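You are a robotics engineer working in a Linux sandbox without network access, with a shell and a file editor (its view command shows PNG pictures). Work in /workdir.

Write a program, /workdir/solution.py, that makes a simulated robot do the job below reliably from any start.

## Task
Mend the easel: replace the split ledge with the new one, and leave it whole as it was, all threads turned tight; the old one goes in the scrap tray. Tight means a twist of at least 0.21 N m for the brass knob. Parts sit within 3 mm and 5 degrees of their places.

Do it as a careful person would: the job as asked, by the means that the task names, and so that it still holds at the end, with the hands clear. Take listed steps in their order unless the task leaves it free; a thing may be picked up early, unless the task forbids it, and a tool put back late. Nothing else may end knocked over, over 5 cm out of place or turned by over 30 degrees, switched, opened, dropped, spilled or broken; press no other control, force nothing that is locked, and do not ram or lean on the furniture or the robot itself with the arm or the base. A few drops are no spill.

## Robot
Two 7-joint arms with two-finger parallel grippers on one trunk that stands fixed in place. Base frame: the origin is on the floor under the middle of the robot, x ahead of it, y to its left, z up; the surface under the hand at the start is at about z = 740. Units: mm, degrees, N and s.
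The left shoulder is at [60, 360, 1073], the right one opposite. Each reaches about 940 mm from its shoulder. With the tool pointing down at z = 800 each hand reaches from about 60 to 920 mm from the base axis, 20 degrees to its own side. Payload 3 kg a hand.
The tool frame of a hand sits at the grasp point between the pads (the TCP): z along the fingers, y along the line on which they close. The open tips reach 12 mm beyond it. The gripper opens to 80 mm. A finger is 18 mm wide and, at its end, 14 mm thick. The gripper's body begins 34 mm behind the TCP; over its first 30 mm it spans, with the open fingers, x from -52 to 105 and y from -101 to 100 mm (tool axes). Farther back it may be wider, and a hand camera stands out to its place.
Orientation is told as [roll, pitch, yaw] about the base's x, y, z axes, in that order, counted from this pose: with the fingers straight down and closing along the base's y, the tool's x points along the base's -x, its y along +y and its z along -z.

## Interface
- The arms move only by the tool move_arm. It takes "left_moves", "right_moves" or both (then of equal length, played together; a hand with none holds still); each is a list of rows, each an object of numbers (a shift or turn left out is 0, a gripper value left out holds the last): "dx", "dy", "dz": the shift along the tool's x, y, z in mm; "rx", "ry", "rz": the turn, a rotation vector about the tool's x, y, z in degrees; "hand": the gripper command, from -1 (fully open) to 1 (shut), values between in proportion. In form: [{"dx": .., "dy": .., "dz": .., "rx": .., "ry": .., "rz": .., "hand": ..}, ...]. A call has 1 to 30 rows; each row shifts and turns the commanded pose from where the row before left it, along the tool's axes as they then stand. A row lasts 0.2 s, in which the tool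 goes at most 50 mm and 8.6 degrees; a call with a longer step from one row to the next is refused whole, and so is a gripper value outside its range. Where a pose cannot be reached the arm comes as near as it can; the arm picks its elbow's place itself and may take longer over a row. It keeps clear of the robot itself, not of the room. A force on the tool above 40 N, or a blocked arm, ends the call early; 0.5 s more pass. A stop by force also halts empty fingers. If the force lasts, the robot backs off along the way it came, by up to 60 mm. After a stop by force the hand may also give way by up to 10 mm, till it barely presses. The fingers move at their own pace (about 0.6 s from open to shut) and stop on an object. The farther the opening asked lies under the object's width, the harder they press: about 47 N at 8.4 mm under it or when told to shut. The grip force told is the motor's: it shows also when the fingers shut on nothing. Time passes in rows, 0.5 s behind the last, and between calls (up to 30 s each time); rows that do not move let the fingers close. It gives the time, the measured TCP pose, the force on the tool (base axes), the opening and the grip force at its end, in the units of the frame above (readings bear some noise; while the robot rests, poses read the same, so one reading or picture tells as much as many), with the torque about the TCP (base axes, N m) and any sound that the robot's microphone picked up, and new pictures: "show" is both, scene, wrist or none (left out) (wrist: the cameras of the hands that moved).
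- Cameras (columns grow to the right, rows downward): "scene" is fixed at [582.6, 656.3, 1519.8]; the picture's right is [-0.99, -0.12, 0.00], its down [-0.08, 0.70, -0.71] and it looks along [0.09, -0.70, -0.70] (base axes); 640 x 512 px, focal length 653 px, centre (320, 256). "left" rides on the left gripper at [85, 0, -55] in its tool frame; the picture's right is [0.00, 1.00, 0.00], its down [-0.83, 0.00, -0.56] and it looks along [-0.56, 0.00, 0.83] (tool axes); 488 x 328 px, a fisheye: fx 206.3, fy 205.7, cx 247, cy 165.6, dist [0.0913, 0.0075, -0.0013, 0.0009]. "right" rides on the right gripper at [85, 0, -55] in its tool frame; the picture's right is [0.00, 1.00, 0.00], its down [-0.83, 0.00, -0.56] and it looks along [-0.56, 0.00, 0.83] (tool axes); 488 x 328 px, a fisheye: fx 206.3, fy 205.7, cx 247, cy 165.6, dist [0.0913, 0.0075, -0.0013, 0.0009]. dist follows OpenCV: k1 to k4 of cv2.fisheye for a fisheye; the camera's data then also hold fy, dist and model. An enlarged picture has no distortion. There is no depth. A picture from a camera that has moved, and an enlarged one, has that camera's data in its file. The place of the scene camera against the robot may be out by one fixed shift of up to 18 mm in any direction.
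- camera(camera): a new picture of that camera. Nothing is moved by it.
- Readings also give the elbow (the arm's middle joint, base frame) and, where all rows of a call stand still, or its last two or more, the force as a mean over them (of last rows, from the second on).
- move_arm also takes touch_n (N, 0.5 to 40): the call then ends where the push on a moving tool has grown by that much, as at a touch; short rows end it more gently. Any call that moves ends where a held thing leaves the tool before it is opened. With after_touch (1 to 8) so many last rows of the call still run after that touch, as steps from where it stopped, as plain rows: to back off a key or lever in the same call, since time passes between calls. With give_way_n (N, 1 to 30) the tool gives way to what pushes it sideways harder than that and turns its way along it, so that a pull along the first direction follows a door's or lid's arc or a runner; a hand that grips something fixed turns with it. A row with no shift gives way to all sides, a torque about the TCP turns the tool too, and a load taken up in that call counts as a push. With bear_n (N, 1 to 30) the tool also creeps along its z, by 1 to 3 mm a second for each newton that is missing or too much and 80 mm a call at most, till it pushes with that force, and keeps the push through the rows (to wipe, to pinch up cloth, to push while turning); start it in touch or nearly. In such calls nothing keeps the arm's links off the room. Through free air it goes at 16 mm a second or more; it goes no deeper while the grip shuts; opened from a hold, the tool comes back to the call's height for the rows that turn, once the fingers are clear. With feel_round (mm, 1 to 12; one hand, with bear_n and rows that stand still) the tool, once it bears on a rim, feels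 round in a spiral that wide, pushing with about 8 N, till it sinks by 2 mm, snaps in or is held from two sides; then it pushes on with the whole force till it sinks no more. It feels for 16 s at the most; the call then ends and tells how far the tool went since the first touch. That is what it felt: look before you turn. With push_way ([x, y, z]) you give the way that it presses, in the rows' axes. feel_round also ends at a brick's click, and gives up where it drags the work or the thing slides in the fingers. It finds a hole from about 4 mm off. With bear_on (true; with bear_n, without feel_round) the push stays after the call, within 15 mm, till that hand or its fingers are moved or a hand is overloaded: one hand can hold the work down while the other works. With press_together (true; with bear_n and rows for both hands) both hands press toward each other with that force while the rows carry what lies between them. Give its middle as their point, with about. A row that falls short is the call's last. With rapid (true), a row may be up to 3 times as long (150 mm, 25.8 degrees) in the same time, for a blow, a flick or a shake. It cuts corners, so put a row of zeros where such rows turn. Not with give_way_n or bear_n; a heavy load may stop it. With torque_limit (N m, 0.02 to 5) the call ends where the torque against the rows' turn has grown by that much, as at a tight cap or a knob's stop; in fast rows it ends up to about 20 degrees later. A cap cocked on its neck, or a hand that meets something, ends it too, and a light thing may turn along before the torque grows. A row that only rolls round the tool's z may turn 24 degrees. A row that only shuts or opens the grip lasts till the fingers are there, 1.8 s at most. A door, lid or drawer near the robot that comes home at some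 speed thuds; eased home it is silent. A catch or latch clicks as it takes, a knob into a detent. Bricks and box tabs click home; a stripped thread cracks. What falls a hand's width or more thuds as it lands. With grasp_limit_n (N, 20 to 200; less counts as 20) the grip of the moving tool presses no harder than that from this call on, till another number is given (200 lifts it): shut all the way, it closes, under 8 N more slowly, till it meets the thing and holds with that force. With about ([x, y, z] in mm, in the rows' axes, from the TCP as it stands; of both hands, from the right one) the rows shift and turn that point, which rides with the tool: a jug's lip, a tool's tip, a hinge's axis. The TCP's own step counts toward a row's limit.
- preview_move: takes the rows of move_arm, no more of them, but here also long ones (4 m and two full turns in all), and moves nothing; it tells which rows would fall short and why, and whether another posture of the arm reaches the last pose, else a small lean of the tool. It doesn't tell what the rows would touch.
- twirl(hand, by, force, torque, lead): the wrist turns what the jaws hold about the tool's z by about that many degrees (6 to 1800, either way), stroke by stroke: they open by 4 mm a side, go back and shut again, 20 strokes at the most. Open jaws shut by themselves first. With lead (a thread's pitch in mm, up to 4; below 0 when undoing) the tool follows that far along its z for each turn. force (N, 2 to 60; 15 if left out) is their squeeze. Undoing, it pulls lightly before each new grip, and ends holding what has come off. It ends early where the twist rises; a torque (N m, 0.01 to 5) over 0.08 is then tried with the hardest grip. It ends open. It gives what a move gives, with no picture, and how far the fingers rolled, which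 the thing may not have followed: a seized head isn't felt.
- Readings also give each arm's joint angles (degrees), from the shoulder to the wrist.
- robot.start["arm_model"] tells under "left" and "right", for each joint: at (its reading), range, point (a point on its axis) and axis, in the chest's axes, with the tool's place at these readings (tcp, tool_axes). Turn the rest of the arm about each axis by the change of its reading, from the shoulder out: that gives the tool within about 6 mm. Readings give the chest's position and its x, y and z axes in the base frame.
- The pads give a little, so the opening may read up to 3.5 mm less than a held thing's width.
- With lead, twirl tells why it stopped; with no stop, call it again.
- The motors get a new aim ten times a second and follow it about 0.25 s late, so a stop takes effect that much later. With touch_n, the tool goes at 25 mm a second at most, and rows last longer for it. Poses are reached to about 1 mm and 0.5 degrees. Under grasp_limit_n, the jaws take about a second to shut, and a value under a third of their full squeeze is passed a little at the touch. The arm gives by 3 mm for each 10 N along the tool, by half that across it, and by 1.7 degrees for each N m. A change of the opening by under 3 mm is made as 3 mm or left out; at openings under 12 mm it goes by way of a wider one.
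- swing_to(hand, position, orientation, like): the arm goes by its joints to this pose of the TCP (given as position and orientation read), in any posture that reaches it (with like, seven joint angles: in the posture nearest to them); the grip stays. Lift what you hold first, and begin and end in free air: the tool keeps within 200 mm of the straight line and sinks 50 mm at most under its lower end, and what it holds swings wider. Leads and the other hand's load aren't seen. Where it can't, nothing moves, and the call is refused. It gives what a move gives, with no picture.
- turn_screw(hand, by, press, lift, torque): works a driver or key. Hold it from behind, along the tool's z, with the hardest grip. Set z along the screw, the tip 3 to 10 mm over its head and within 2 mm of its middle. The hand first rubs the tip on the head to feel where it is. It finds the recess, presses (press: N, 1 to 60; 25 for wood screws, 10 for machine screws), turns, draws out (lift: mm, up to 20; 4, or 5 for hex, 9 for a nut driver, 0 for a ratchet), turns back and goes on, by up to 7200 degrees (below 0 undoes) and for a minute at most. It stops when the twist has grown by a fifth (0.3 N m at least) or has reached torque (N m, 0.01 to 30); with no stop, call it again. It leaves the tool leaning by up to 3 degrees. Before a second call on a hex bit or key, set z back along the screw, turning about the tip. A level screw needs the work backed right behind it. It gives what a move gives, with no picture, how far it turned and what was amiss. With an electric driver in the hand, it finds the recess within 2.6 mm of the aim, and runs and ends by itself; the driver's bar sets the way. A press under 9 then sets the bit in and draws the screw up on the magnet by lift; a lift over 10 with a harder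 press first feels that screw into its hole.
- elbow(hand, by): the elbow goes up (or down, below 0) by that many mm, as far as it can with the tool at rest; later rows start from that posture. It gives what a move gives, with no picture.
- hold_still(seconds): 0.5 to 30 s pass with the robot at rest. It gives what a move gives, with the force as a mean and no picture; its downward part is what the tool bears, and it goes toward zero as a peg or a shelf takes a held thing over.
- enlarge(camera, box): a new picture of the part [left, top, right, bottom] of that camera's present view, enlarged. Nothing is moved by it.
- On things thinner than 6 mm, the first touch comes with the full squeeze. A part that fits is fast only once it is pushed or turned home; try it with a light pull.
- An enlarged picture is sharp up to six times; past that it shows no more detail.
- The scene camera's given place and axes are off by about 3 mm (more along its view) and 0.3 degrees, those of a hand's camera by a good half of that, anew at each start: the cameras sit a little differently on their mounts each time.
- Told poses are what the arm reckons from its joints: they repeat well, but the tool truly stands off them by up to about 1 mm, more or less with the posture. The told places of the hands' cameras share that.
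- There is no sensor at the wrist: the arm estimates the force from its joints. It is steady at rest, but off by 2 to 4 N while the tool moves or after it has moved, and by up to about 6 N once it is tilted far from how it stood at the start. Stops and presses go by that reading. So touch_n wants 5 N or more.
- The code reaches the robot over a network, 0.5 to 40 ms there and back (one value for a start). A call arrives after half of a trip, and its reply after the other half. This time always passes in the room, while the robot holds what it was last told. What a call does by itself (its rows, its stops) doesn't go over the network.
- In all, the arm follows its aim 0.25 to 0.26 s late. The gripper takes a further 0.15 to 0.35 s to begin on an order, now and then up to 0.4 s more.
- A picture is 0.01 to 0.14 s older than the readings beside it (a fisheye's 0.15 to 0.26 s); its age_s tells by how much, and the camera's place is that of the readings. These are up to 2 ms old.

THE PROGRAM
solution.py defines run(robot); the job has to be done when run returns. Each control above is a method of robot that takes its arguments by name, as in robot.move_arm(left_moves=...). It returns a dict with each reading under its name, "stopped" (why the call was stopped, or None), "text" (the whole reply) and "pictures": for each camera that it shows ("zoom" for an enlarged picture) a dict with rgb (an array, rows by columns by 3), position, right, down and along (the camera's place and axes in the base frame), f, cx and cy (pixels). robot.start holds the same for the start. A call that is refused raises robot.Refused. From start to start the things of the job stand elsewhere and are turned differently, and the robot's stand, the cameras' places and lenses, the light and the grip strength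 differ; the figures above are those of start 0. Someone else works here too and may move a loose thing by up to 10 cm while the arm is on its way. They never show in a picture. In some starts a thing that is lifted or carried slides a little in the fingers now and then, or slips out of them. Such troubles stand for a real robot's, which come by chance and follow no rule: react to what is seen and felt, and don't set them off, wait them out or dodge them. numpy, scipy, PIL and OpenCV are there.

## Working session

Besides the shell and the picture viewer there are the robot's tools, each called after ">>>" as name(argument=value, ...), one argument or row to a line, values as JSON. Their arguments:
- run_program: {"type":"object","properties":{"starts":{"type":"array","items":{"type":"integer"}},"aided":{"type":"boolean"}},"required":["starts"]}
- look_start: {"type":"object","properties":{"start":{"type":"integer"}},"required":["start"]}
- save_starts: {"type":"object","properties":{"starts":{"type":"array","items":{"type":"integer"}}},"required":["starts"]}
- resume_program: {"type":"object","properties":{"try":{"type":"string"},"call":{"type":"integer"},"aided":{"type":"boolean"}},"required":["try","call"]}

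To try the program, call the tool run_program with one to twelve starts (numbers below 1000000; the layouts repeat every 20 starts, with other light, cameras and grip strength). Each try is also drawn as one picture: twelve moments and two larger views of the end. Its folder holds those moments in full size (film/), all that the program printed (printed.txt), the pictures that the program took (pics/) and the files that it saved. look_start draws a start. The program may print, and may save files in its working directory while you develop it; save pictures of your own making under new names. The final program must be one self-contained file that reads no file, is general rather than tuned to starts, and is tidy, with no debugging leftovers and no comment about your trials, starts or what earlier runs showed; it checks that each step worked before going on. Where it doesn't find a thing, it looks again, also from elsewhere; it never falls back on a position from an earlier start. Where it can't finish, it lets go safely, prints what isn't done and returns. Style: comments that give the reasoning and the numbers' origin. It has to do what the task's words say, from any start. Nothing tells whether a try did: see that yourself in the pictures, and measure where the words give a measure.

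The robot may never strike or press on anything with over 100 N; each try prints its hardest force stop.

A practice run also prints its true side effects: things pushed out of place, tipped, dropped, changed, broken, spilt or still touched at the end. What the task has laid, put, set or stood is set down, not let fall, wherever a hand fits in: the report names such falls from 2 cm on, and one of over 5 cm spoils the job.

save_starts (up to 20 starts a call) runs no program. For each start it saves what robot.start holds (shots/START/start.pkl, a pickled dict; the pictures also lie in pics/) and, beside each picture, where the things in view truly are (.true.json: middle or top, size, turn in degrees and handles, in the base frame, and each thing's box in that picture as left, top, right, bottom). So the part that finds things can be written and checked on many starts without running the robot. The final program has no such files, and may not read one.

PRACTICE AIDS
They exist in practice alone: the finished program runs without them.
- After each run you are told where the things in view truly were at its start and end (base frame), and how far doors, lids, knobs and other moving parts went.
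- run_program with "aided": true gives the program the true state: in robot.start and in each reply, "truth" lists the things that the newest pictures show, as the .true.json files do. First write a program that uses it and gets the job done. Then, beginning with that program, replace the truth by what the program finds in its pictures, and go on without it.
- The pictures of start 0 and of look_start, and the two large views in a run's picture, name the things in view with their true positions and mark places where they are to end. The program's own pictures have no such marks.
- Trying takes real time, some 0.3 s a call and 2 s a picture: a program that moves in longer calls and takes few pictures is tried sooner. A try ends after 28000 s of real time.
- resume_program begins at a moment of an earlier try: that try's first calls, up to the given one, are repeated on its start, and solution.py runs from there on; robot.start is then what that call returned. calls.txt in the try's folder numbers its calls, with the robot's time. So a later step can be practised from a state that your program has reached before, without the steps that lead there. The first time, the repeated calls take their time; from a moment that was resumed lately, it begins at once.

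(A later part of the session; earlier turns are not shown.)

```bash
cd /workdir; cat src/30_vision.py src/40_arm.py
```

```text
# ---------------------------------------------------------------------------
# Vision: a shape is found by laying its outline over the edges in pictures.
# ---------------------------------------------------------------------------


class View:
    """One picture with its camera, and the shapes that may stand in its way."""

    def __init__(self, picture, blockers=(), correction=np.eye(4)):
        self.frame = np.eye(4)
        axes = np.column_stack([picture[k] for k in ("right", "down", "along")])
        self.frame[:3, :3] = Rotation.from_matrix(axes).as_matrix()
        self.frame[:3, 3] = picture["position"]
        self.frame = correction @ self.frame
        self.focal = np.array([picture["f"], picture.get("fy", picture["f"])])
        self.centre = np.array([picture["cx"], picture["cy"]])
        self.dist = picture["dist"] if picture.get("model") == "fisheye" else None
        self.rgb = np.asarray(picture["rgb"])
        self.size = np.array(self.rgb.shape[1::-1])
        self.blockers = list(blockers)
        self._edges = {}

    @property
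    def eye(self):
        return self.frame[:3, 3]

    def project(self, points):
        """Pixel places, with pixel i reaching from i to i + 1."""
        local = (np.asarray(points, float) - self.eye) @ self.frame[:3, :3]
        if self.dist is None:
            return self.centre + self.focal * local[..., :2] / np.maximum(local[..., 2:], 1e-3)
        radius = np.maximum(norm(local[..., :2]), 1e-9)
        angle = np.minimum(np.arctan2(radius, local[..., 2]), 1.7)
        bent = angle * (1 + sum(k * angle ** (2 * i + 2) for i, k in enumerate(self.dist)))
        return self.centre + self.focal * local[..., :2] * (bent / radius)[..., None]

    def scale(self, point):
        """Pixels to the mm at that point."""
        return self.focal[0] / norm(np.asarray(point) - self.eye)

    def shows(self, uv, border=3):
        return ((uv > border) & (uv < self.size - border)).all(-1)

    def free(self, points):
        seen = self.shows(self.project(points))
        for shape, T, margin in self.blockers:
            back = inv(T)
            seen &= ~shape.hides(apply(back, points), apply(back, self.eye), margin)
        return seen

    @staticmethod
    def sample(image, uv):
        flat = (uv.reshape(-1, 2) - 0.5).astype(np.float32)
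        count = len(flat)
        flat = np.pad(flat, ((0, -count % 1024), (0, 0))).reshape(-1, 1024, 2)
        values = cv2.remap(image, flat, None, cv2.INTER_LINEAR, borderMode=cv2.BORDER_CONSTANT)
        return values.reshape(flat.size // 2, -1)[:count].reshape(*uv.shape[:-1], -1)

    def edges(self, blur):
        """The colour gradient's tensor (xx, xy, yy), in units of the picture's grain."""
        blur = round(max(blur, 1.0) * 2) / 2
        if blur not in self._edges:
            # Logarithms make an edge as strong in the shade as in the light. Differences of
            # colour count double: they tell materials apart, and shadows hardly have any.
            r, g, b = cv2.split(np.log(cv2.GaussianBlur(self.rgb.astype(np.float32), (0, 0), blur) + 20))
            channels = cv2.merge([(r + g + b) / 3, 1.4 * (r - g), 1.4 * (g - b)])
            dx = cv2.Sobel(channels, cv2.CV_32F, 1, 0)
            dy = cv2.Sobel(channels, cv2.CV_32F, 0, 1)
            tensor = cv2.merge([(dx * dx).sum(2), (dx * dy).sum(2), (dy * dy).sum(2)])
            self._edges[blur] = tensor / max(np.median(tensor[..., 0] + tensor[..., 2]), 1e-6)
        return self._edges[blur]

    def across(self, uv, normal, blur):
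        """Strength of the edge at uv across the normal, and that of a line crossing it."""
        xx, xy, yy = np.moveaxis(self.sample(self.edges(blur), uv), -1, 0)
        nx, ny = normal[..., 0], normal[..., 1]
        square = np.maximum(xx * nx * nx + 2 * xy * nx * ny + yy * ny * ny, 0)
        return np.sqrt(square), np.sqrt(np.maximum(xx + yy - square, 0))

    def normals(self, points, tangents):
        uv = self.project(points)
        along = self.project(points + 0.3 * tangents) - uv
        along /= np.maximum(norm(along), 1e-9)[..., None]
        return uv, along[..., ::-1] * (-1, 1)

    def outline(self, model, T, blocked=True):
        """Visible edge points of the model (shapes with their poses in it), in the base frame."""
        placed = [(shape, T @ offset) for shape, offset in model]
        points, tangents = [], []
        for shape, at in placed:
            P, D = shape.outline(apply(inv(at), self.eye))
            P, D = apply(at, P), D @ at[:3, :3].T
            # An edge that runs almost toward the camera has no direction in the picture.
            sight = P - self.eye
            seen = np.abs((sight * D).sum(1)) < 0.97 * norm(sight)
            if blocked:
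                seen &= self.free(P)
            for other, there in placed:
                if there is not at:
                    seen &= ~other.hides(apply(inv(there), P), apply(inv(there), self.eye), -0.05)
            points.append(P[seen])
            tangents.append(D[seen])
        return np.vstack(points), np.vstack(tangents)


def alone(shape):
    return [(shape, np.eye(4))]


def edge_marks(view, points, tangents, reach):
    """For each outline point, where the likeliest edge within reach (mm) crosses its normal."""
    uv, normal = view.normals(points, tangents)
    pixels = np.maximum(reach * view.focal[0] / norm(points - view.eye), 2.0)
    steps = np.linspace(-1, 1, 21)
    line = uv[:, None] + (pixels[:, None] * steps)[..., None] * normal[:, None]
    strength, crossing = view.across(line, normal[:, None], min(np.median(pixels) / 5, 2.0))
    peak = (strength[:, 1:-1] >= strength[:, :-2]) & (strength[:, 1:-1] > strength[:, 2:])
    clean = np.maximum(strength - 2 * crossing, 0)[:, 1:-1] * peak
    best = np.argmax(np.sqrt(clean) * np.exp(-steps[1:-1] ** 2), axis=1)
    row = np.arange(len(points))
    before, top, after = (strength[row, best + k] for k in range(3))
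    fraction = np.clip(0.5 * (before - after) / np.minimum(before - 2 * top + after, -1e-6), -0.5, 0.5)
    offset = pixels * (steps[best + 1] + fraction * (steps[1] - steps[0]))
    weight = np.clip((clean[row, best] - 1.5) / 5, 0, 1)
    return uv + offset[:, None] * normal, normal, weight


def refine(model, T, views, freedom, reaches=(3.0, 2.0, 1.3, 0.9, 0.9)):
    """Least-squares fit of the model's pose to the edges near its outline.

    freedom: 6 x n, the allowed motions (shift, turn) about the model's origin, in base axes.
    Returns the pose and the share of the outline that lies on an edge.
    """
    share = 0.0
    for reach in reaches:
        rows, errors, weights = [], [], []
        for view in views:
            points, tangents = view.outline(model, T)
            if len(points) == 0:
                continue
            marks, normal, weight = edge_marks(view, points, tangents, reach)
            uv = view.project(points)
            scale = view.focal[0] / norm(points - view.eye)
            slope = np.column_stack([((view.project(points + 0.1 * axis) - uv) * normal).sum(1) / 0.1
                                     for axis in np.eye(3)]) / scale[:, None]
            rows.append(np.hstack([slope, np.radians(np.cross(points - T[:3, 3], slope))]) @ freedom)
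            errors.append(((marks - uv) * normal).sum(1) / scale)
            weights.append(weight)
        if sum(map(len, errors)) < 12:
            return T, 0.0
        A, error, weight = np.vstack(rows), np.concatenate(errors), np.concatenate(weights)
        step = np.zeros(A.shape[1])
        for width in reach * np.array([1.0, 0.6, 0.4, 0.3, 0.3]):
            w = weight / (1 + ((error - A @ step) / width) ** 2) ** 2
            step = np.linalg.solve(A.T @ (A * w[:, None]) + 0.3 * np.eye(len(step)), A.T @ (w * error))
        motion = freedom @ step
        T = pose(T[:3, 3] + motion[:3], turn=motion[3:]) @ shifted(T, -T[:3, 3])
        share = float(np.mean((weight > 0.05) & (np.abs(error - A @ step) < 0.6 * reach)))
    return T, share


FREE = np.eye(6)
UPRIGHT = FREE[:, [0, 1, 2, 5]]
SLIDING = FREE[:, [0, 1, 5]]
SHIFTING = FREE[:, [0, 1, 2]]


def search(model, start, views, reach, turns, cell=2.0, keep=5):
    """The best few poses of the model within reach (mm) of the start, at any of the turns.

    Each picture is mapped onto level planes at the heights of the model's level edges. Sliding
    the model over the table then only slides its edges in those maps, which is quick to try.
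    """
    bins = 16
    corners = np.vstack([apply(start @ offset, shape.points) for shape, offset in model])
    slide = int(np.ceil(reach / cell))
    half = slide + int(norm(corners[:, :2] - start[:2, 3]).max() / cell) + 2
    ticks = cell * np.arange(-half, half + 1)
    grid = np.stack(np.meshgrid(start[0, 3] + ticks, start[1, 3] + ticks, [0.0], indexing="ij"), -1)[:, :, 0]
    maps = {}

    def edge_map(view, level):
        if (view, level) not in maps:
            plane = grid + (0, 0, level * cell)
            uv = view.project(plane)
            du, dv = view.project(plane + (1, 0, 0)) - uv, view.project(plane + (0, 1, 0)) - uv
            xx, xy, yy = np.moveaxis(view.sample(view.edges(0.4 * cell * view.scale(start[:3, 3])), uv), -1, 0)
            layers = []
            for angle in np.arange(bins) * np.pi / bins:
                tx, ty = np.moveaxis((np.cos(angle) * du + np.sin(angle) * dv).astype(np.float32), -1, 0)
                along = np.maximum((xx * tx * tx + 2 * xy * tx * ty + yy * ty * ty) / (tx * tx + ty * ty + 1e-9), 0)
                clean = np.sqrt(np.maximum(xx + yy - along, 0)) - 3 * np.sqrt(along)
                layers.append(cv2.GaussianBlur(np.sqrt(np.clip((clean - 1.5) / 10, 0, 1)), (0, 0), 0.7))
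            # Clutter has edges every way; only what stands out from that counts.
            free = view.free(plane.reshape(-1, 3)).reshape(plane.shape[:2])
            maps[view, level] = (np.array(layers) - np.mean(layers, axis=0)) * free
        return maps[view, level]

    poses = [pose(start[:3, 3], turn) @ shifted(start, -start[:3, 3]) for turn in turns]
    scores = np.zeros((len(poses), 2 * slide + 1, 2 * slide + 1), np.float32)
    for score, T in zip(scores, poses):
        count = 0
        for view in views:
            points, tangents = view.outline(model, T, blocked=False)
            level = np.flatnonzero(np.abs(tangents[:, 2]) < 0.5)
            for k in level[::max(1, len(level) // 200)]:
                i, j = np.round((points[k, :2] - start[:2, 3]) / cell).astype(int) + half - slide
                way = round(np.arctan2(tangents[k, 1], tangents[k, 0]) * bins / np.pi) % bins
                score += edge_map(view, round(points[k, 2] / cell))[way, i:i + len(score), j:j + len(score)]
                count += 1
        score /= max(count, 1)
    found = []
    for _ in range(keep):
        k, i, j = np.unravel_index(np.argmax(scores), scores.shape)
        found.append(shifted(poses[k], (cell * (i - slide), cell * (j - slide), 0)))
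        near = np.abs(wrap(np.array(turns) - turns[k])) < 12
        scores[near, max(i - 2, 0):i + 3, max(j - 2, 0):j + 3] = -1
    return found


# ---------------------------------------------------------------------------
# An arm with its camera.
# ---------------------------------------------------------------------------
DOWN = np.diag([-1.0, 1.0, -1.0, 1.0])  # the tool frame at roll = pitch = yaw = 0
TIP = 12.0  # the fingers reach this far beyond the TCP
TOUCH_N = 6.0  # just above the 2 to 4 N by which the force reading is off in motion
PASS_OVER = 22.0  # room kept when passing over things


class Setback(Exception):
    """A step went wrong in a way that another try may mend."""


def path(start, target, count, spin=0.0):
    """Poses on the straight line; spin is a turn about the vertical, which may go the long way round."""
    rest = turn_of(pose(yaw=-spin) @ target @ inv(start))
    centred = shifted(start, -start[:3, 3])
    return [pose(start[:3, 3] + t * (target - start)[:3, 3], t * spin) @ pose(turn=t * rest) @ centred
            for t in np.linspace(0, 1, count + 1)]


class Arm:
    def __init__(self, robot, name, readings):
        self.robot, self.name, self.readings = robot, name, readings
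        self.side = 1 if name == "left" else -1
        model = robot.start["arm_model"][name]
        self.shoulder = np.array(model["point"][0][:2])
        self.mid_roll = np.mean(model["range"][6])
        self.lens_pose = self.pose
        self.lens = View(robot.start["pictures"][name], [(finger_shape(self.opening), self.pose, 1.5)])
        self.camera_error = np.eye(4)  # in the tool frame
        self.calibrated = False
        self.load = None

    def read(self, key):
        return np.array(self.readings[f"{self.name}_{key}"], float)

    @property
    def pose(self):
        turn = Rotation.from_euler("xyz", self.read("orientation"), degrees=True).as_rotvec(degrees=True)
        return pose(self.read("position"), turn=turn) @ DOWN

    @property
    def opening(self):
        return max(round(float(self.read("gripper_width"))), 0)

    @property
    def roll_now(self):
        return self.read("joint angles")[6] - self.mid_roll

    def call(self, control, **arguments):
        """Runs a control, and tells why it stopped, if it did."""
        try:
            reply = getattr(self.robot, control)(**arguments)
        except self.robot.Refused as refusal:
            raise Setback(f"the {self.name} arm refused {control}: {refusal}")
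        self.readings.update(reply)
        return reply["stopped"] or ""

    def play(self, rows, **options):
        """Plays the rows. Tells whether they ended at a touch; any other stop is a setback."""
        stop = ""
        for first in range(0, len(rows), 30):
            stop = self.call("move_arm", **{f"{self.name}_moves": rows[first:first + 30]}, **options)
            if stop:
                break
        part = self.load
        if part and ("left the tool" in stop or self.opening < part.grip.width - 6):
            self.load, part.place, part.pose = None, LOST, self.pose @ part.in_hand
            raise Setback(f"the {part.name} slipped out of the fingers")
        if stop and not ("touch_n" in options and "force" in stop):
            raise Setback(f"the {self.name} arm stopped: {stop}")
        return bool(stop)

    def move(self, target, spin=0.0, pace=30.0, **options):
        """Straight to the target, pace mm to the row.

        The rows start from the measured pose, so that the arm's lag doesn't add up.
        """
        start = self.pose
        turn = abs(spin) + norm(turn_of(pose(yaw=-spin) @ target @ inv(start)))
        poses = path(start, target, int(max(norm((target - start)[:3, 3]) / pace, turn / 8)) + 1, spin)
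        steps = [inv(a) @ b for a, b in zip(poses, poses[1:])]
        rows = [dict(zip(("dx", "dy", "dz", "rx", "ry", "rz"), map(float, [*T[:3, 3], *turn_of(T)]))) for T in steps]
        # A last row of rest: pictures are up to 0.26 s older than the readings.
        touched = self.play(rows + [{}], **options)
        if not touched and norm((self.pose - target)[:3, 3]) > 12:
            raise Setback(f"the {self.name} arm fell short of its aim")
        return touched

    def rise(self, by, **options):
        return self.move(shifted(self.pose, (0, 0, by)), **options)

    def feel_to(self, target, pace=2.0):
        """Goes up or down to the target unless something is in the way; returns the height left to go.

        A touch counts when it comes twice at one place, since the force reading alone can trip one.
        """
        stopped_at = None
        for _ in range(6):
            if not self.move(target, pace=pace, touch_n=TOUCH_N):
                break
            if stopped_at is not None and abs(self.pose[2, 3] - stopped_at) < 1.2:
                break
            stopped_at = self.pose[2, 3]
        return abs(self.pose[2, 3] - target[2, 3])

    def roll(self, by, pace=15.0, **options):
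        count = int(abs(by) / pace) + 1
        self.play([{"rz": by / count}] * count + [{}, {}], **options)

    def set_fingers(self, opening):
        self.play([{"hand": 1 - opening / 40}])

    def roll_at(self, target):
        """How far from the middle of its range the last joint would stand at the target.

        With the tool down, that joint follows the hand's yaw less its bearing from the shoulder.
        """
        def twist(T):
            away = T[:2, 3] - self.shoulder
            return yaw_of(T) - np.degrees(np.arctan2(away[1], away[0]))
        return wrap(self.roll_now + self.side * (twist(target) - twist(self.pose)))

    def spin_to(self, target):
        """The turn about the vertical that takes the hand to the target within the last joint's range."""
        short = wrap(yaw_of(target) - yaw_of(self.pose))
        return short + 360 * round((self.side * (self.roll_at(target) - self.roll_now) - short) / 360)

    def within_reach(self, xy):
        """The nearest place where the arm is neither folded up nor stretched, nor on the other's side."""
        away = np.array([max(xy[0], 280), self.side * max(self.side * xy[1], -120)]) - self.shoulder
        return self.shoulder + away * np.clip(norm(away), 295, 790) / norm(away)

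    def suits(self, T):
        """Near the ends of the last joint's 164 degrees to either side, the tool strays from its aim."""
        return abs(self.roll_at(T)) < 148

    def bodies(self, T):
        """The hand, and what it holds, with the tool at T."""
        held = [(self.load.shape, T @ self.load.in_hand)] if self.load else []
        return [(hand_shape(self.opening), T)] + held

    def clear_height(self, poses, obstacles):
        """The lowest height of the TCP at which it passes over the obstacles at all these poses."""
        points = [apply(shifted(at, (0, 0, -T[2, 3])), shape.points) for T in poses for shape, at in self.bodies(T)]
        return rise_to_clear(np.vstack(points), obstacles, PASS_OVER)

    def travel(self, target, obstacles):
        """Up, across, and down to the target, or to as near above it as leaves room."""
        def at_height(T, z):
            return shifted(T, (0, 0, z - T[2, 3]))
        start, spin = self.pose, self.spin_to(target)
        count = int(max(norm((target - start)[:2, 3]) / 20, abs(spin) / 10)) + 1
        end = max(target[2, 3], self.clear_height([target], obstacles))
        over = self.clear_height(path(start, target, count, spin), obstacles)
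        if start[2, 3] < over - 2:
            self.move(at_height(start, over))
        self.move(at_height(target, max(over, end)), spin)
        if over > end + 2:
            self.move(at_height(target, end))

    def look(self, points, blockers=(), at_load=False):
        """An enlarged picture that takes in these points."""
        H = self.pose
        uv = np.clip(self.lens.project(apply(self.lens_pose @ inv(H), points)), 0, self.lens.size)
        middle = (uv.min(0) + uv.max(0)) / 2
        # It is sharp up to six times (a box of 82 px), and gets stretched beyond 80 degrees (290 px).
        # Its corners have to stay within the fisheye's round field.
        half = np.clip((uv.max(0) - uv.min(0)).max() / 2 + 6, 41, 145)
        room = np.array([np.sqrt(245 ** 2 - self.lens.centre[1] ** 2), self.lens.size[1] / 2 - 2]) - half
        middle = self.lens.centre + np.clip(middle - self.lens.centre, -room, room)
        self.call("enlarge", camera=self.name, box=[int(v) for v in (*(middle - half), *(middle + half))])
        blockers = [(finger_shape(self.opening), H), *blockers, *([] if at_load else self.bodies(H)[1:])]
        return View(self.readings["pictures"]["zoom"], [(shape, T, 1.5) for shape, T in blockers],
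                    H @ self.camera_error @ inv(H))
```

```bash
cd /workdir; sed -n 295,380p src/50_job.py; cat dev/build.sh; tail -60 solution.py; cat dev/l.py
```

```text
                              if shape is RODS or seat[2, 3] > part.seat[2, 3]]
            T, share = refine(part.model, self.easel @ part.seat, [view], SLIDING)
            error = inv(self.easel @ part.seat) @ T
            if share > FAIR and norm(error[:3, 3]) < 3 and abs(yaw_of(error)) < 5:
                return True
        part.place = LOST
        return False

    def find(self, arm, part):
        """Looks at the part from close above its grip; where it isn't there, hunts for it."""
        if part.place == LOST and norm((part.pose - self.easel @ part.seat)[:2, 3]) < 10:
            self.is_seated(arm, part)  # it may have slid back down the rods
        if part.place == ON_EASEL:
            part.grip = part.grips[0]
            self.see_easel(arm, (*(part.seat @ part.grip.pose)[:2, 3], 255))
            part.pose = self.easel @ part.seat
            return
        others, freedom = self.things(part), part.freedom(FREE)

        def guesses():
            if part.place == LOOSE:
                yield part.pose
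            part.place = LOST
            lying = pose((*part.pose[:2, 3], self.floor), yaw_of(part.pose)) @ part.rest
            yield from self.hunt(arm, part.model, lying, part.turns, others, freedom)
        for guess in guesses():
            self.go(arm, shifted(upright(guess) @ self.choose_grip(arm, part, guess).pose, (0, 0, 70)))
            T, share, _ = self.examine(arm, part.model, guess, freedom, others)
            if share > SURE:
                part.place, part.pose, part.grip = LOOSE, T, self.choose_grip(arm, part, T)
                return
        raise GiveUp(f"the {part.name} wasn't found")

    def see_load(self, arm):
        """Measures how the part sits in the fingers, where it may have slid; tells whether it could."""
        part, H = arm.load, arm.pose
        view = arm.look(around(part.model, H @ part.in_hand, 6), at_load=True)
        T, share = refine(part.model, H @ part.in_hand, [view], part.freedom(FREE))
        if share < SURE + 0.15:
            slides = [pose((x, 0, z), turn=(0, tip, 0)) for x in (-6, 0, 6) for z in (-4, 0, 5) for tip in (-6, 0, 6)]
            T, share = best(refine(part.model, H @ slide @ part.in_hand, [view], FREE) for slide in slides)
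        if share > SURE:
            part.in_hand = inv(H) @ T
        return share > SURE

    # ----- taking and laying down -----

    def choose_grip(self, arm, part, at):
        """The first grip that suits the wrist, leaves the hand 8 mm and hasn't failed; else the next best."""
        def merit(grip):
            hand = grip.hand(at)
            return min(gap([hand], self.things(part)), 8) - 3 * grip.failures - (0 if arm.suits(hand[1]) else 9)
        return max(part.grips, key=merit)

    def reach_round(self, arm, part):
        """Brings the open fingers round the part, and makes sure by a last look that it is still there."""
        self.find(arm, part)
        grip = part.grip
        target = part.pose @ grip.pose
        if gap([grip.hand(part.pose)], self.things(part)) < 1.5:
            raise GiveUp(f"the hand has no room at the {part.name}")
        arm.set_fingers(grip.opening)
        grip.failures += 1
        self.go(arm, target)
        if arm.feel_to(shifted(target, (0, 0, 8)), pace=5) > 4 or arm.feel_to(target) > 2.5:
            raise Setback(f"something was in the way to the {part.name}")
        grip.failures -= 1
        self.see_between_fingers(arm, part)
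        target = part.pose @ part.grip.pose
        if norm((target - arm.pose)[:3, 3]) > 0.7:
            arm.move(target, pace=2, touch_n=TOUCH_N)

    def see_between_fingers(self, arm, part):
        T, share, _ = self.examine(arm, part.model, part.pose, part.freedom(UPRIGHT), self.things(part), 6)
        if share < SURE or norm((T - part.pose)[:3, 3]) > 7:
            raise Setback(f"the {part.name} was no longer where it had been seen")
        part.pose = T
        if part.shape is KNOB:  # on a round thing, any grip is the first
            part.pose, part.grip = pose(T[:3, 3], yaw_of(arm.pose) + 90), part.grips[0]

    def clasp(self, arm, part):
        arm.set_fingers(0)
        if not -4.5 < arm.opening - part.grip.width < 2:
            raise Setback(f"the fingers didn't close on the {part.name} as they should")

    def lift(self, arm, part):
#!/bin/bash
cd /workdir
if [ "$1" = final ]; then cat src/*.py > solution.py; else cat src/*.py dev/tail.py $2 > solution.py; fi
python3 -m py_compile solution.py && wc -l solution.py
                return
        print("The easel is mended, and the split ledge lies in the scrap tray.")


def run(robot):
    Job(robot).do()


# ===== development logging =====
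import time as _time, sys as _sys, pickle as _pickle, traceback as _tb
np.set_printoptions(precision=2, suppress=True, linewidth=200)
_log = open('log.txt', 'w'); _S = dict(n=0, t=0, pic=0, fits=[], truth=None)
def _L(*a): print(*a, file=_log, flush=True)
def _show(T): return f"{T[:3,3]} {turn_of(T)}"
def _who(): return '/'.join(f.name for f in _tb.extract_stack()[:-2] if f.name not in ('run','do','persist','_run0','<module>','<listcomp>','<genexpr>','play','call','_call','_wrapped') and 'solution' in f.filename)
_call0 = Arm.call
def _call(self, control, **kw):
    _S['n'] += 1
    stop = _call0(self, control, **kw)
    _S['text'] = self.readings['text']
    r = self.readings
    if control == 'enlarge':
        _L(f"#{_S['n']} look {self.name} {kw['box']} {_who()}")
    else:
        o = {k: v for k, v in kw.items() if not k.endswith('_moves') and k != 'hand'}
        ex = [l for l in r['text'].split('\n') if not l.startswith(('left','right','chest','time','stop','hardest'))]
        _L(f"#{_S['n']} {r['time']:.0f}s {self.name[0]} {_who()} {o or ''} {self.read('position')} {self.read('orientation')} F{self.read('ft_force')} Tz {self.read('wrist_torque')[2]} w{self.read('gripper_width')} g{self.read('grip_force')} q7 {self.read('joint angles')[6]:.0f}", ('STOP ' + stop[:110]) if stop else '', ex or '')
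    return stop
Arm.call = _call
_names = {id(v): k for k, v in list(globals().items()) if isinstance(v, Shape)}
def _name(model): return 'EASEL' if len(model) > 1 else _names.get(id(model[0][0]), '?')
_refine0 = refine
def refine(model, T, views, freedom, *a):
    out = _refine0(model, T, views, freedom, *a)
    v = views[0]
    if not hasattr(v, 'n'):
        v.n = _S['n']; cv2.imwrite(f'v{v.n:04d}.png', v.rgb[..., ::-1])
    _S['fits'].append(dict(n=v.n, model=[(_names.get(id(s)), o) for s, o in model], T0=T, T=out[0], share=out[1], frame=v.frame, focal=v.focal, centre=v.centre,
                           blockers=[(_names.get(id(s)) or s.boxes, B, m) for s, B, m in v.blockers], freedom=freedom))
    _L(f"      fit v{v.n} {_name(model)} {_show(out[0])} share {out[1]:.2f} moved {(out[0]-T)[:3,3]}")
    return out
def _wrap(name):
    f = getattr(Job, name)
    def _wrapped(self, *a, **k):
        _L('==', name, *[getattr(x, 'name', '') for x in a])
        try: return f(self, *a, **k)
        except Exception as e: _L('!!', name, repr(e)); 'fell short' in repr(e) and _L([l for l in _S['text'].split(chr(10)) if 'reach' in l or 'angles' in l]); raise
        finally:
            if name in ('calibrate', 'settle_height'): _L('   camera', _show(a[0].camera_error), 'easel', _show(self.easel))
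            if name == 'see_load' and a[0].load: _L('   in hand', _show(a[0].load.in_hand @ a[0].load.grip.pose))
            if name == 'tighten': _L('   twist', getattr(self, 'twists', None))
            if name == 'screw_on': print('twist', getattr(self, 'twists', [])[-12:])
    setattr(Job, name, _wrapped)
for _n in ('survey', 'calibrate', 'settle_height', 'take_off', 'scrap', 'put_on', 'screw_on', 'tighten', 'see_load', 'park', 'is_seated', 'find_leaflet'): _wrap(_n)
_run0 = run
def run(robot):
    t0 = _time.time()
    try: _run0(robot)
    finally:
        _pickle.dump(_S['fits'], open('fits.pkl', 'wb')); print('real', round(_time.time() - t0), 'cpu', round(_time.process_time()), 'calls', _S['n'])
import sys,re
# usage: l.py run from to : log lines, only the best fit of each view and model
L=open(f'/workdir/runs/{sys.argv[1]}/log.txt').read().split('\n'); a=int(sys.argv[2]) if len(sys.argv)>2 else 0; b=int(sys.argv[3]) if len(sys.argv)>3 else 1e9
n=0;buf={}
def flush():
    for k,(s,l,c) in buf.items(): print(re.sub(r'\s+',' ',l).replace('[ ','[').replace(' ]',']').join(['    ','']),f'({c})')
    buf.clear()
for l in L:
    m=re.match(r'#(\d+)',l)
    if m: n=int(m[1])
    if not a<=n<=b: continue
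    m=re.match(r'\s+fit (v\d+ \S+) .* share (\S+)',l)
    if m:
        s,l0,c=buf.get(m[1],(-1,'',0)); buf[m[1]]=(float(m[2]),l,c+1) if float(m[2])>s else (s,l0,c+1); continue
    flush()
    if ' look ' in l: continue
    l=re.sub(r'(?<=[lr] )(\S+/)(\S+/\S+/\S+)',r'\2',l); l=re.sub(r'\s+',' ',l).replace('[ ','[').replace(' ]',']').replace("{'touch_n': 6.0}","T").replace('stopped in ','').replace(' (left hand)','').replace('the force on the tool changed by as much as was asked','touch')
    print(l[:190])
flush()
```

>>> run_program(
  starts=[4,5,14,0,2,7],
  aided=false,
)

```text
start 4: the program ran to its end; ended at 1321 s after 799 calls; force stops 0; side effects: none; picture: runs/016_start4/film.png
truly, at the start (base frame, mm): new ledge middle [721.0, 179.0, 760.0], turned 136.0 degrees; little canvas middle [703.0, -15.0, 844.0], turned -90.0 degrees; canvas holder middle [711.0, -15.0, 892.0], turned -90.0 degrees; crown bar middle [722.0, -15.0, 927.0], turned -90.0 degrees; brass knob middle [722.0, 40.0, 945.0], turned -90.0 degrees; brass knob middle [722.0, -70.0, 945.0], turned -90.0 degrees; split ledge middle [711.0, -15.0, 796.0], turned -90.0 degrees; easel scrap top [617.0, -250.0, 753.0], turned -90.0 degrees; scrap tray middle [617.0, -250.0, 763.0], turned -90.0 degrees
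truly, at the end (base frame, mm): new ledge middle [703.0, -16.0, 796.0], turned -92.0 degrees; little canvas middle [695.0, -15.0, 844.0], turned -92.0 degrees; canvas holder middle [703.0, -16.0, 892.0], turned -93.0 degrees; crown bar middle [713.0, -17.0, 927.0], turned -93.0 degrees; brass knob middle [716.0, 38.0, 945.0], turned 129.0 degrees; brass knob middle [711.0, -72.0, 945.0], turned 140.0 degrees; split ledge middle [622.0, -250.0, 764.0], turned -90.0 degrees; easel scrap top [617.0, -250.0, 753.0], turned -90.0 degrees; scrap tray middle [617.0, -250.0, 763.0], turned -90.0 degrees; easel foot middle [708.0, -16.0, 845.0], turned -93.0 degrees; repair job board middle [677.0, -15.0, 744.0], turned -90.0 degrees; shirt tray middle [972.0, 505.0, 785.0], turned -90.0 degrees; yellow shirt middle [974.0, 509.0, 776.0], its own corners (two of the hem, then the upper outer ends) [[869.0, 494.0, 746.0], [957.0, 470.0, 746.0], [1043.0, 448.0, 752.0], [903.0, 566.0, 745.0]], the middle of its top edge [1075.0, 560.0, 752.0], 21% lying open
Trying again: the canvas stopped +8 mm from the height of its seat.
Trying again: the canvas holder stopped +51 mm from the height of its seat.
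twist [0.34 0.35 0.26 0.35 0.24 0.4  0.14 0.26 0.28 0.32 0.38 0.1 ]
twist [-0.06  0.26 -0.14 -0.04  0.16  0.14  0.19  0.17  0.3   0.24  0.46  0.34]
The easel is mended, and the split ledge lies in the scrap tray.
real 1539 cpu 122 calls 799

start 5: the program ran to its end; ended at 1342 s after 879 calls; force stops 0; side effects: none; picture: runs/016_start5/film.png
truly, at the start (base frame, mm): new ledge middle [564.0, 201.0, 760.0], turned 45.0 degrees; little canvas middle [453.0, -15.0, 844.0], turned -90.0 degrees; canvas holder middle [461.0, -15.0, 892.0], turned -90.0 degrees; crown bar middle [472.0, -15.0, 927.0], turned -90.0 degrees; brass knob middle [472.0, 40.0, 945.0], turned -90.0 degrees; brass knob middle [472.0, -70.0, 945.0], turned -90.0 degrees; split ledge middle [461.0, -15.0, 796.0], turned -90.0 degrees; easel scrap top [367.0, -250.0, 753.0], turned -90.0 degrees
truly, at the end (base frame, mm): new ledge middle [449.0, -20.0, 796.0], turned -80.0 degrees; little canvas middle [441.0, -22.0, 844.0], turned -80.0 degrees; canvas holder middle [448.0, -19.0, 892.0], turned -80.0 degrees; crown bar middle [460.0, -18.0, 927.0], turned -80.0 degrees; brass knob middle [450.0, 36.0, 945.0], turned -30.0 degrees; brass knob middle [468.0, -72.0, 945.0], turned 173.0 degrees; split ledge middle [370.0, -251.0, 764.0], turned -90.0 degrees; easel scrap top [367.0, -251.0, 753.0], turned -90.0 degrees; scrap tray middle [367.0, -251.0, 763.0], turned -90.0 degrees; easel foot middle [454.0, -19.0, 845.0], turned -80.0 degrees; repair job board middle [427.0, -16.0, 744.0], turned -90.0 degrees; shirt tray middle [722.0, 505.0, 785.0], turned -90.0 degrees; yellow shirt middle [724.0, 509.0, 776.0], its own corners (two of the hem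, then the upper outer ends) [[619.0, 494.0, 746.0], [708.0, 469.0, 746.0], [793.0, 448.0, 752.0], [653.0, 565.0, 745.0]], the middle of its top edge [825.0, 559.0, 752.0], 21% lying open
twist [0.37 0.3  0.25 0.26 0.35 0.18 0.33 0.24 0.28 0.5  0.42 0.31]
twist [0.32 0.17 0.24 0.29 0.16 0.13 0.26 0.3  0.47 0.42 0.3  0.27]
The easel is mended, and the split ledge lies in the scrap tray.
real 1543 cpu 89 calls 879

start 14: the program ran to its end; ended at 1261 s after 802 calls; force stops 0; side effects: none; picture: runs/016_start14/film.png
truly, at the start (base frame, mm): new ledge middle [646.0, 102.0, 759.0], turned 74.0 degrees; little canvas middle [502.0, 35.0, 844.0], turned -90.0 degrees; canvas holder middle [511.0, 35.0, 892.0], turned -90.0 degrees; crown bar middle [522.0, 35.0, 927.0], turned -90.0 degrees; brass knob middle [522.0, 90.0, 945.0], turned -90.0 degrees; brass knob middle [522.0, -20.0, 945.0], turned -90.0 degrees; split ledge middle [511.0, 35.0, 796.0], turned -90.0 degrees; easel scrap top [417.0, -200.0, 753.0], turned -90.0 degrees; leaflet middle [840.0, -46.0, 873.0], turned -97.0 degrees
truly, at the end (base frame, mm): new ledge middle [514.0, 32.0, 796.0], turned -91.0 degrees; little canvas middle [506.0, 32.0, 844.0], turned -91.0 degrees; canvas holder middle [515.0, 33.0, 892.0], turned -92.0 degrees; crown bar middle [525.0, 33.0, 927.0], turned -91.0 degrees; brass knob middle [527.0, 88.0, 945.0], turned -44.0 degrees; brass knob middle [524.0, -22.0, 945.0], turned 146.0 degrees; split ledge middle [421.0, -202.0, 764.0], turned -90.0 degrees; easel scrap top [418.0, -201.0, 753.0], turned -90.0 degrees; scrap tray middle [418.0, -201.0, 763.0], turned -90.0 degrees; easel foot middle [520.0, 33.0, 845.0],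 turned -92.0 degrees; repair job board middle [477.0, 34.0, 744.0], turned -90.0 degrees; shirt tray middle [772.0, 555.0, 785.0], turned -90.0 degrees; yellow shirt middle [774.0, 559.0, 776.0], its own corners (two of the hem, then the upper outer ends) [[668.0, 544.0, 746.0], [757.0, 519.0, 746.0], [843.0, 498.0, 752.0], [703.0, 615.0, 745.0]], the middle of its top edge [875.0, 610.0, 752.0], 21% lying open
twist [0.14 0.35 0.27 0.34 0.27 0.4  0.24 0.34 0.37 0.24 0.2  0.1 ]
twist [0.25 0.35 0.25 0.19 0.32 0.21 0.43 0.25 0.32 0.43 0.21 0.25]
The easel is mended, and the split ledge lies in the scrap tray.
real 1413 cpu 76 calls 802

start 0: the program ran to its end; ended at 1345 s after 876 calls; force stops 0; side effects: none; picture: runs/016_start0/film.png
truly, at the start (base frame, mm): new ledge middle [733.0, 212.0, 760.0], turned 150.0 degrees; little canvas middle [653.0, 35.0, 844.0], turned -90.0 degrees; canvas holder middle [661.0, 35.0, 892.0], turned -90.0 degrees; crown bar middle [672.0, 35.0, 927.0], turned -90.0 degrees; brass knob middle [672.0, 90.0, 945.0], turned -90.0 degrees; brass knob middle [672.0, -20.0, 945.0], turned -90.0 degrees; split ledge middle [661.0, 35.0, 796.0], turned -90.0 degrees; easel scrap top [567.0, -200.0, 753.0], turned -90.0 degrees
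truly, at the end (base frame, mm): new ledge middle [662.0, 35.0, 796.0], turned -88.0 degrees; little canvas middle [654.0, 34.0, 844.0], turned -88.0 degrees; canvas holder middle [662.0, 37.0, 892.0], turned -89.0 degrees; crown bar middle [673.0, 36.0, 927.0], turned -88.0 degrees; brass knob middle [671.0, 92.0, 945.0], turned -57.0 degrees; brass knob middle [675.0, -18.0, 945.0], turned -40.0 degrees; split ledge middle [572.0, -201.0, 764.0], turned -90.0 degrees; easel scrap top [567.0, -202.0, 753.0], turned -90.0 degrees; scrap tray middle [567.0, -202.0, 763.0], turned -90.0 degrees; easel foot middle [668.0, 36.0, 845.0], turned -88.0 degrees; repair job board middle [627.0, 33.0, 744.0], turned -90.0 degrees; shirt tray middle [922.0, 555.0, 785.0], turned -90.0 degrees; yellow shirt middle [924.0, 559.0, 776.0], its own corners (two of the hem, then the upper outer ends) [[819.0, 544.0, 746.0], [908.0, 519.0, 746.0], [993.0, 498.0, 752.0], [853.0, 615.0, 745.0]], the middle of its top edge [1025.0, 609.0, 752.0], 21% lying open
Trying again: the new ledge stopped +132 mm from the height of its seat.
twist [0.31 0.28 0.07 0.31 0.41 0.33 0.46 0.43 0.2  0.26 0.13 0.35]
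twist [0.4  0.27 0.46 0.41 0.28 0.48 0.35 0.45 0.48 0.35 0.47 0.46]
The easel is mended, and the split ledge lies in the scrap tray.
real 1493 cpu 96 calls 876

start 2: the program ran to its end; ended at 553 s after 328 calls; force stops 0; side effects: easel split is still touched; picture: runs/016_start2/film.png
truly, at the start (base frame, mm): new ledge middle [582.0, 265.0, 760.0], turned -30.0 degrees; little canvas middle [552.0, 35.0, 844.0], turned -90.0 degrees; canvas holder middle [561.0, 35.0, 892.0], turned -90.0 degrees; crown bar middle [572.0, 35.0, 927.0], turned -90.0 degrees; brass knob middle [572.0, 90.0, 945.0], turned -90.0 degrees; brass knob middle [572.0, -20.0, 945.0], turned -90.0 degrees; split ledge middle [561.0, 35.0, 796.0], turned -90.0 degrees; easel scrap top [467.0, -200.0, 753.0], turned -90.0 degrees; scrap tray middle [467.0, -200.0, 763.0], turned -90.0 degrees; leaflet middle [868.0, -21.0, 873.0], turned -81.0 degrees
truly, at the end (base frame, mm): new ledge middle [582.0, 265.0, 760.0], turned -30.0 degrees; little canvas middle [413.0, 36.0, 794.0], turned -90.0 degrees; canvas holder middle [422.0, 366.0, 756.0], turned -90.0 degrees; crown bar middle [413.0, 196.0, 755.0], turned -90.0 degrees; brass knob middle [583.0, 417.0, 761.0], turned 169.0 degrees; brass knob middle [503.0, 416.0, 761.0], turned -6.0 degrees; split ledge middle [478.0, -172.0, 1021.0], turned -89.0 degrees; easel scrap top [467.0, -199.0, 753.0], turned -90.0 degrees; scrap tray middle [467.0, -199.0, 763.0], turned -90.0 degrees; repair job board middle [527.0, 36.0, 744.0], turned -90.0 degrees; easel foot middle [569.0, 33.0, 845.0], turned -90.0 degrees; shirt tray middle [822.0, 555.0, 785.0], turned -90.0 degrees; yellow shirt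 middle [824.0, 559.0, 776.0], its own corners (two of the hem, then the upper outer ends) [[718.0, 544.0, 746.0], [807.0, 519.0, 746.0], [893.0, 498.0, 752.0], [753.0, 615.0, 745.0]], the middle of its top edge [925.0, 610.0, 752.0], 21% lying open
Trying again: the right arm stopped: stopped in row 9 (right hand): the arm was blocked (forearm on something outside); the commanded pose is now the measured one.
Trying again: the right arm stopped: stopped in row 2 (right hand): the arm was blocked (forearm on something outside); the commanded pose is now the measured one.
Trying again: the right arm stopped: stopped in row 2 (right hand): the arm was blocked (forearm on something outside); the commanded pose is now the measured one.
Trying again: the right arm stopped: stopped in row 2 (right hand): the arm was blocked (forearm on something outside); the commanded pose is now the measured one.
Trying again: the right arm stopped: stopped in row 2 (right hand): the arm was blocked (forearm on something outside); the commanded pose is now the measured one.
Stopped, as the right arm stopped: stopped in row 2 (right hand): the arm was blocked (forearm on something outside); the commanded pose is now the measured one. Not done: lay the split ledge in the scrap tray; put on the new ledge; put on the canvas; put on the canvas holder; put on the crown bar; screw the left knob tight; screw the right knob tight; take the hand clear.
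real 641 cpu 57 calls 328

start 7: the program ran to its end; ended at 1170 s after 696 calls; force stops 0; side effects: none; picture: runs/016_start7/film.png
truly, at the start (base frame, mm): new ledge middle [578.0, 267.0, 760.0], turned 139.0 degrees; little canvas middle [503.0, 35.0, 844.0], turned -90.0 degrees; canvas holder middle [511.0, 35.0, 892.0], turned -90.0 degrees; crown bar middle [522.0, 35.0, 927.0], turned -90.0 degrees; brass knob middle [522.0, 90.0, 945.0], turned -90.0 degrees; brass knob middle [522.0, -20.0, 945.0], turned -90.0 degrees; split ledge middle [511.0, 35.0, 796.0], turned -90.0 degrees; easel scrap top [417.0, -200.0, 753.0], turned -90.0 degrees
truly, at the end (base frame, mm): new ledge middle [508.0, 37.0, 796.0], turned -91.0 degrees; little canvas middle [500.0, 37.0, 844.0], turned -91.0 degrees; canvas holder middle [507.0, 36.0, 892.0], turned -91.0 degrees; crown bar middle [518.0, 37.0, 927.0], turned -91.0 degrees; brass knob middle [519.0, 91.0, 945.0], turned 143.0 degrees; brass knob middle [518.0, -19.0, 945.0], turned 145.0 degrees; split ledge middle [421.0, -199.0, 764.0], turned -90.0 degrees; easel scrap top [417.0, -200.0, 753.0], turned -90.0 degrees; scrap tray middle [417.0, -200.0, 763.0], turned -90.0 degrees; easel foot middle [514.0, 36.0, 845.0], turned -91.0 degrees; repair job board middle [477.0, 35.0, 744.0], turned -90.0 degrees; shirt tray middle [772.0, 555.0, 785.0], turned -90.0 degrees; yellow shirt middle [774.0, 559.0, 776.0], its own corners (two of the hem, then the upper outer ends) [[669.0, 544.0, 746.0], [758.0, 519.0, 746.0], [843.0, 498.0, 752.0], [703.0, 615.0, 745.0]], the middle of its top edge [875.0, 609.0, 752.0], 21% lying open
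twist [-0.    0.07 -0.01  0.04  0.09  0.06  0.06  0.08  0.32  0.53  0.31  0.55]
twist [0.3  0.48 0.39 0.42 0.42 0.37 0.43 0.35 0.37 0.55 0.33 0.3 ]
The easel is mended, and the split ledge lies in the scrap tray.
real 1308 cpu 103 calls 696
```

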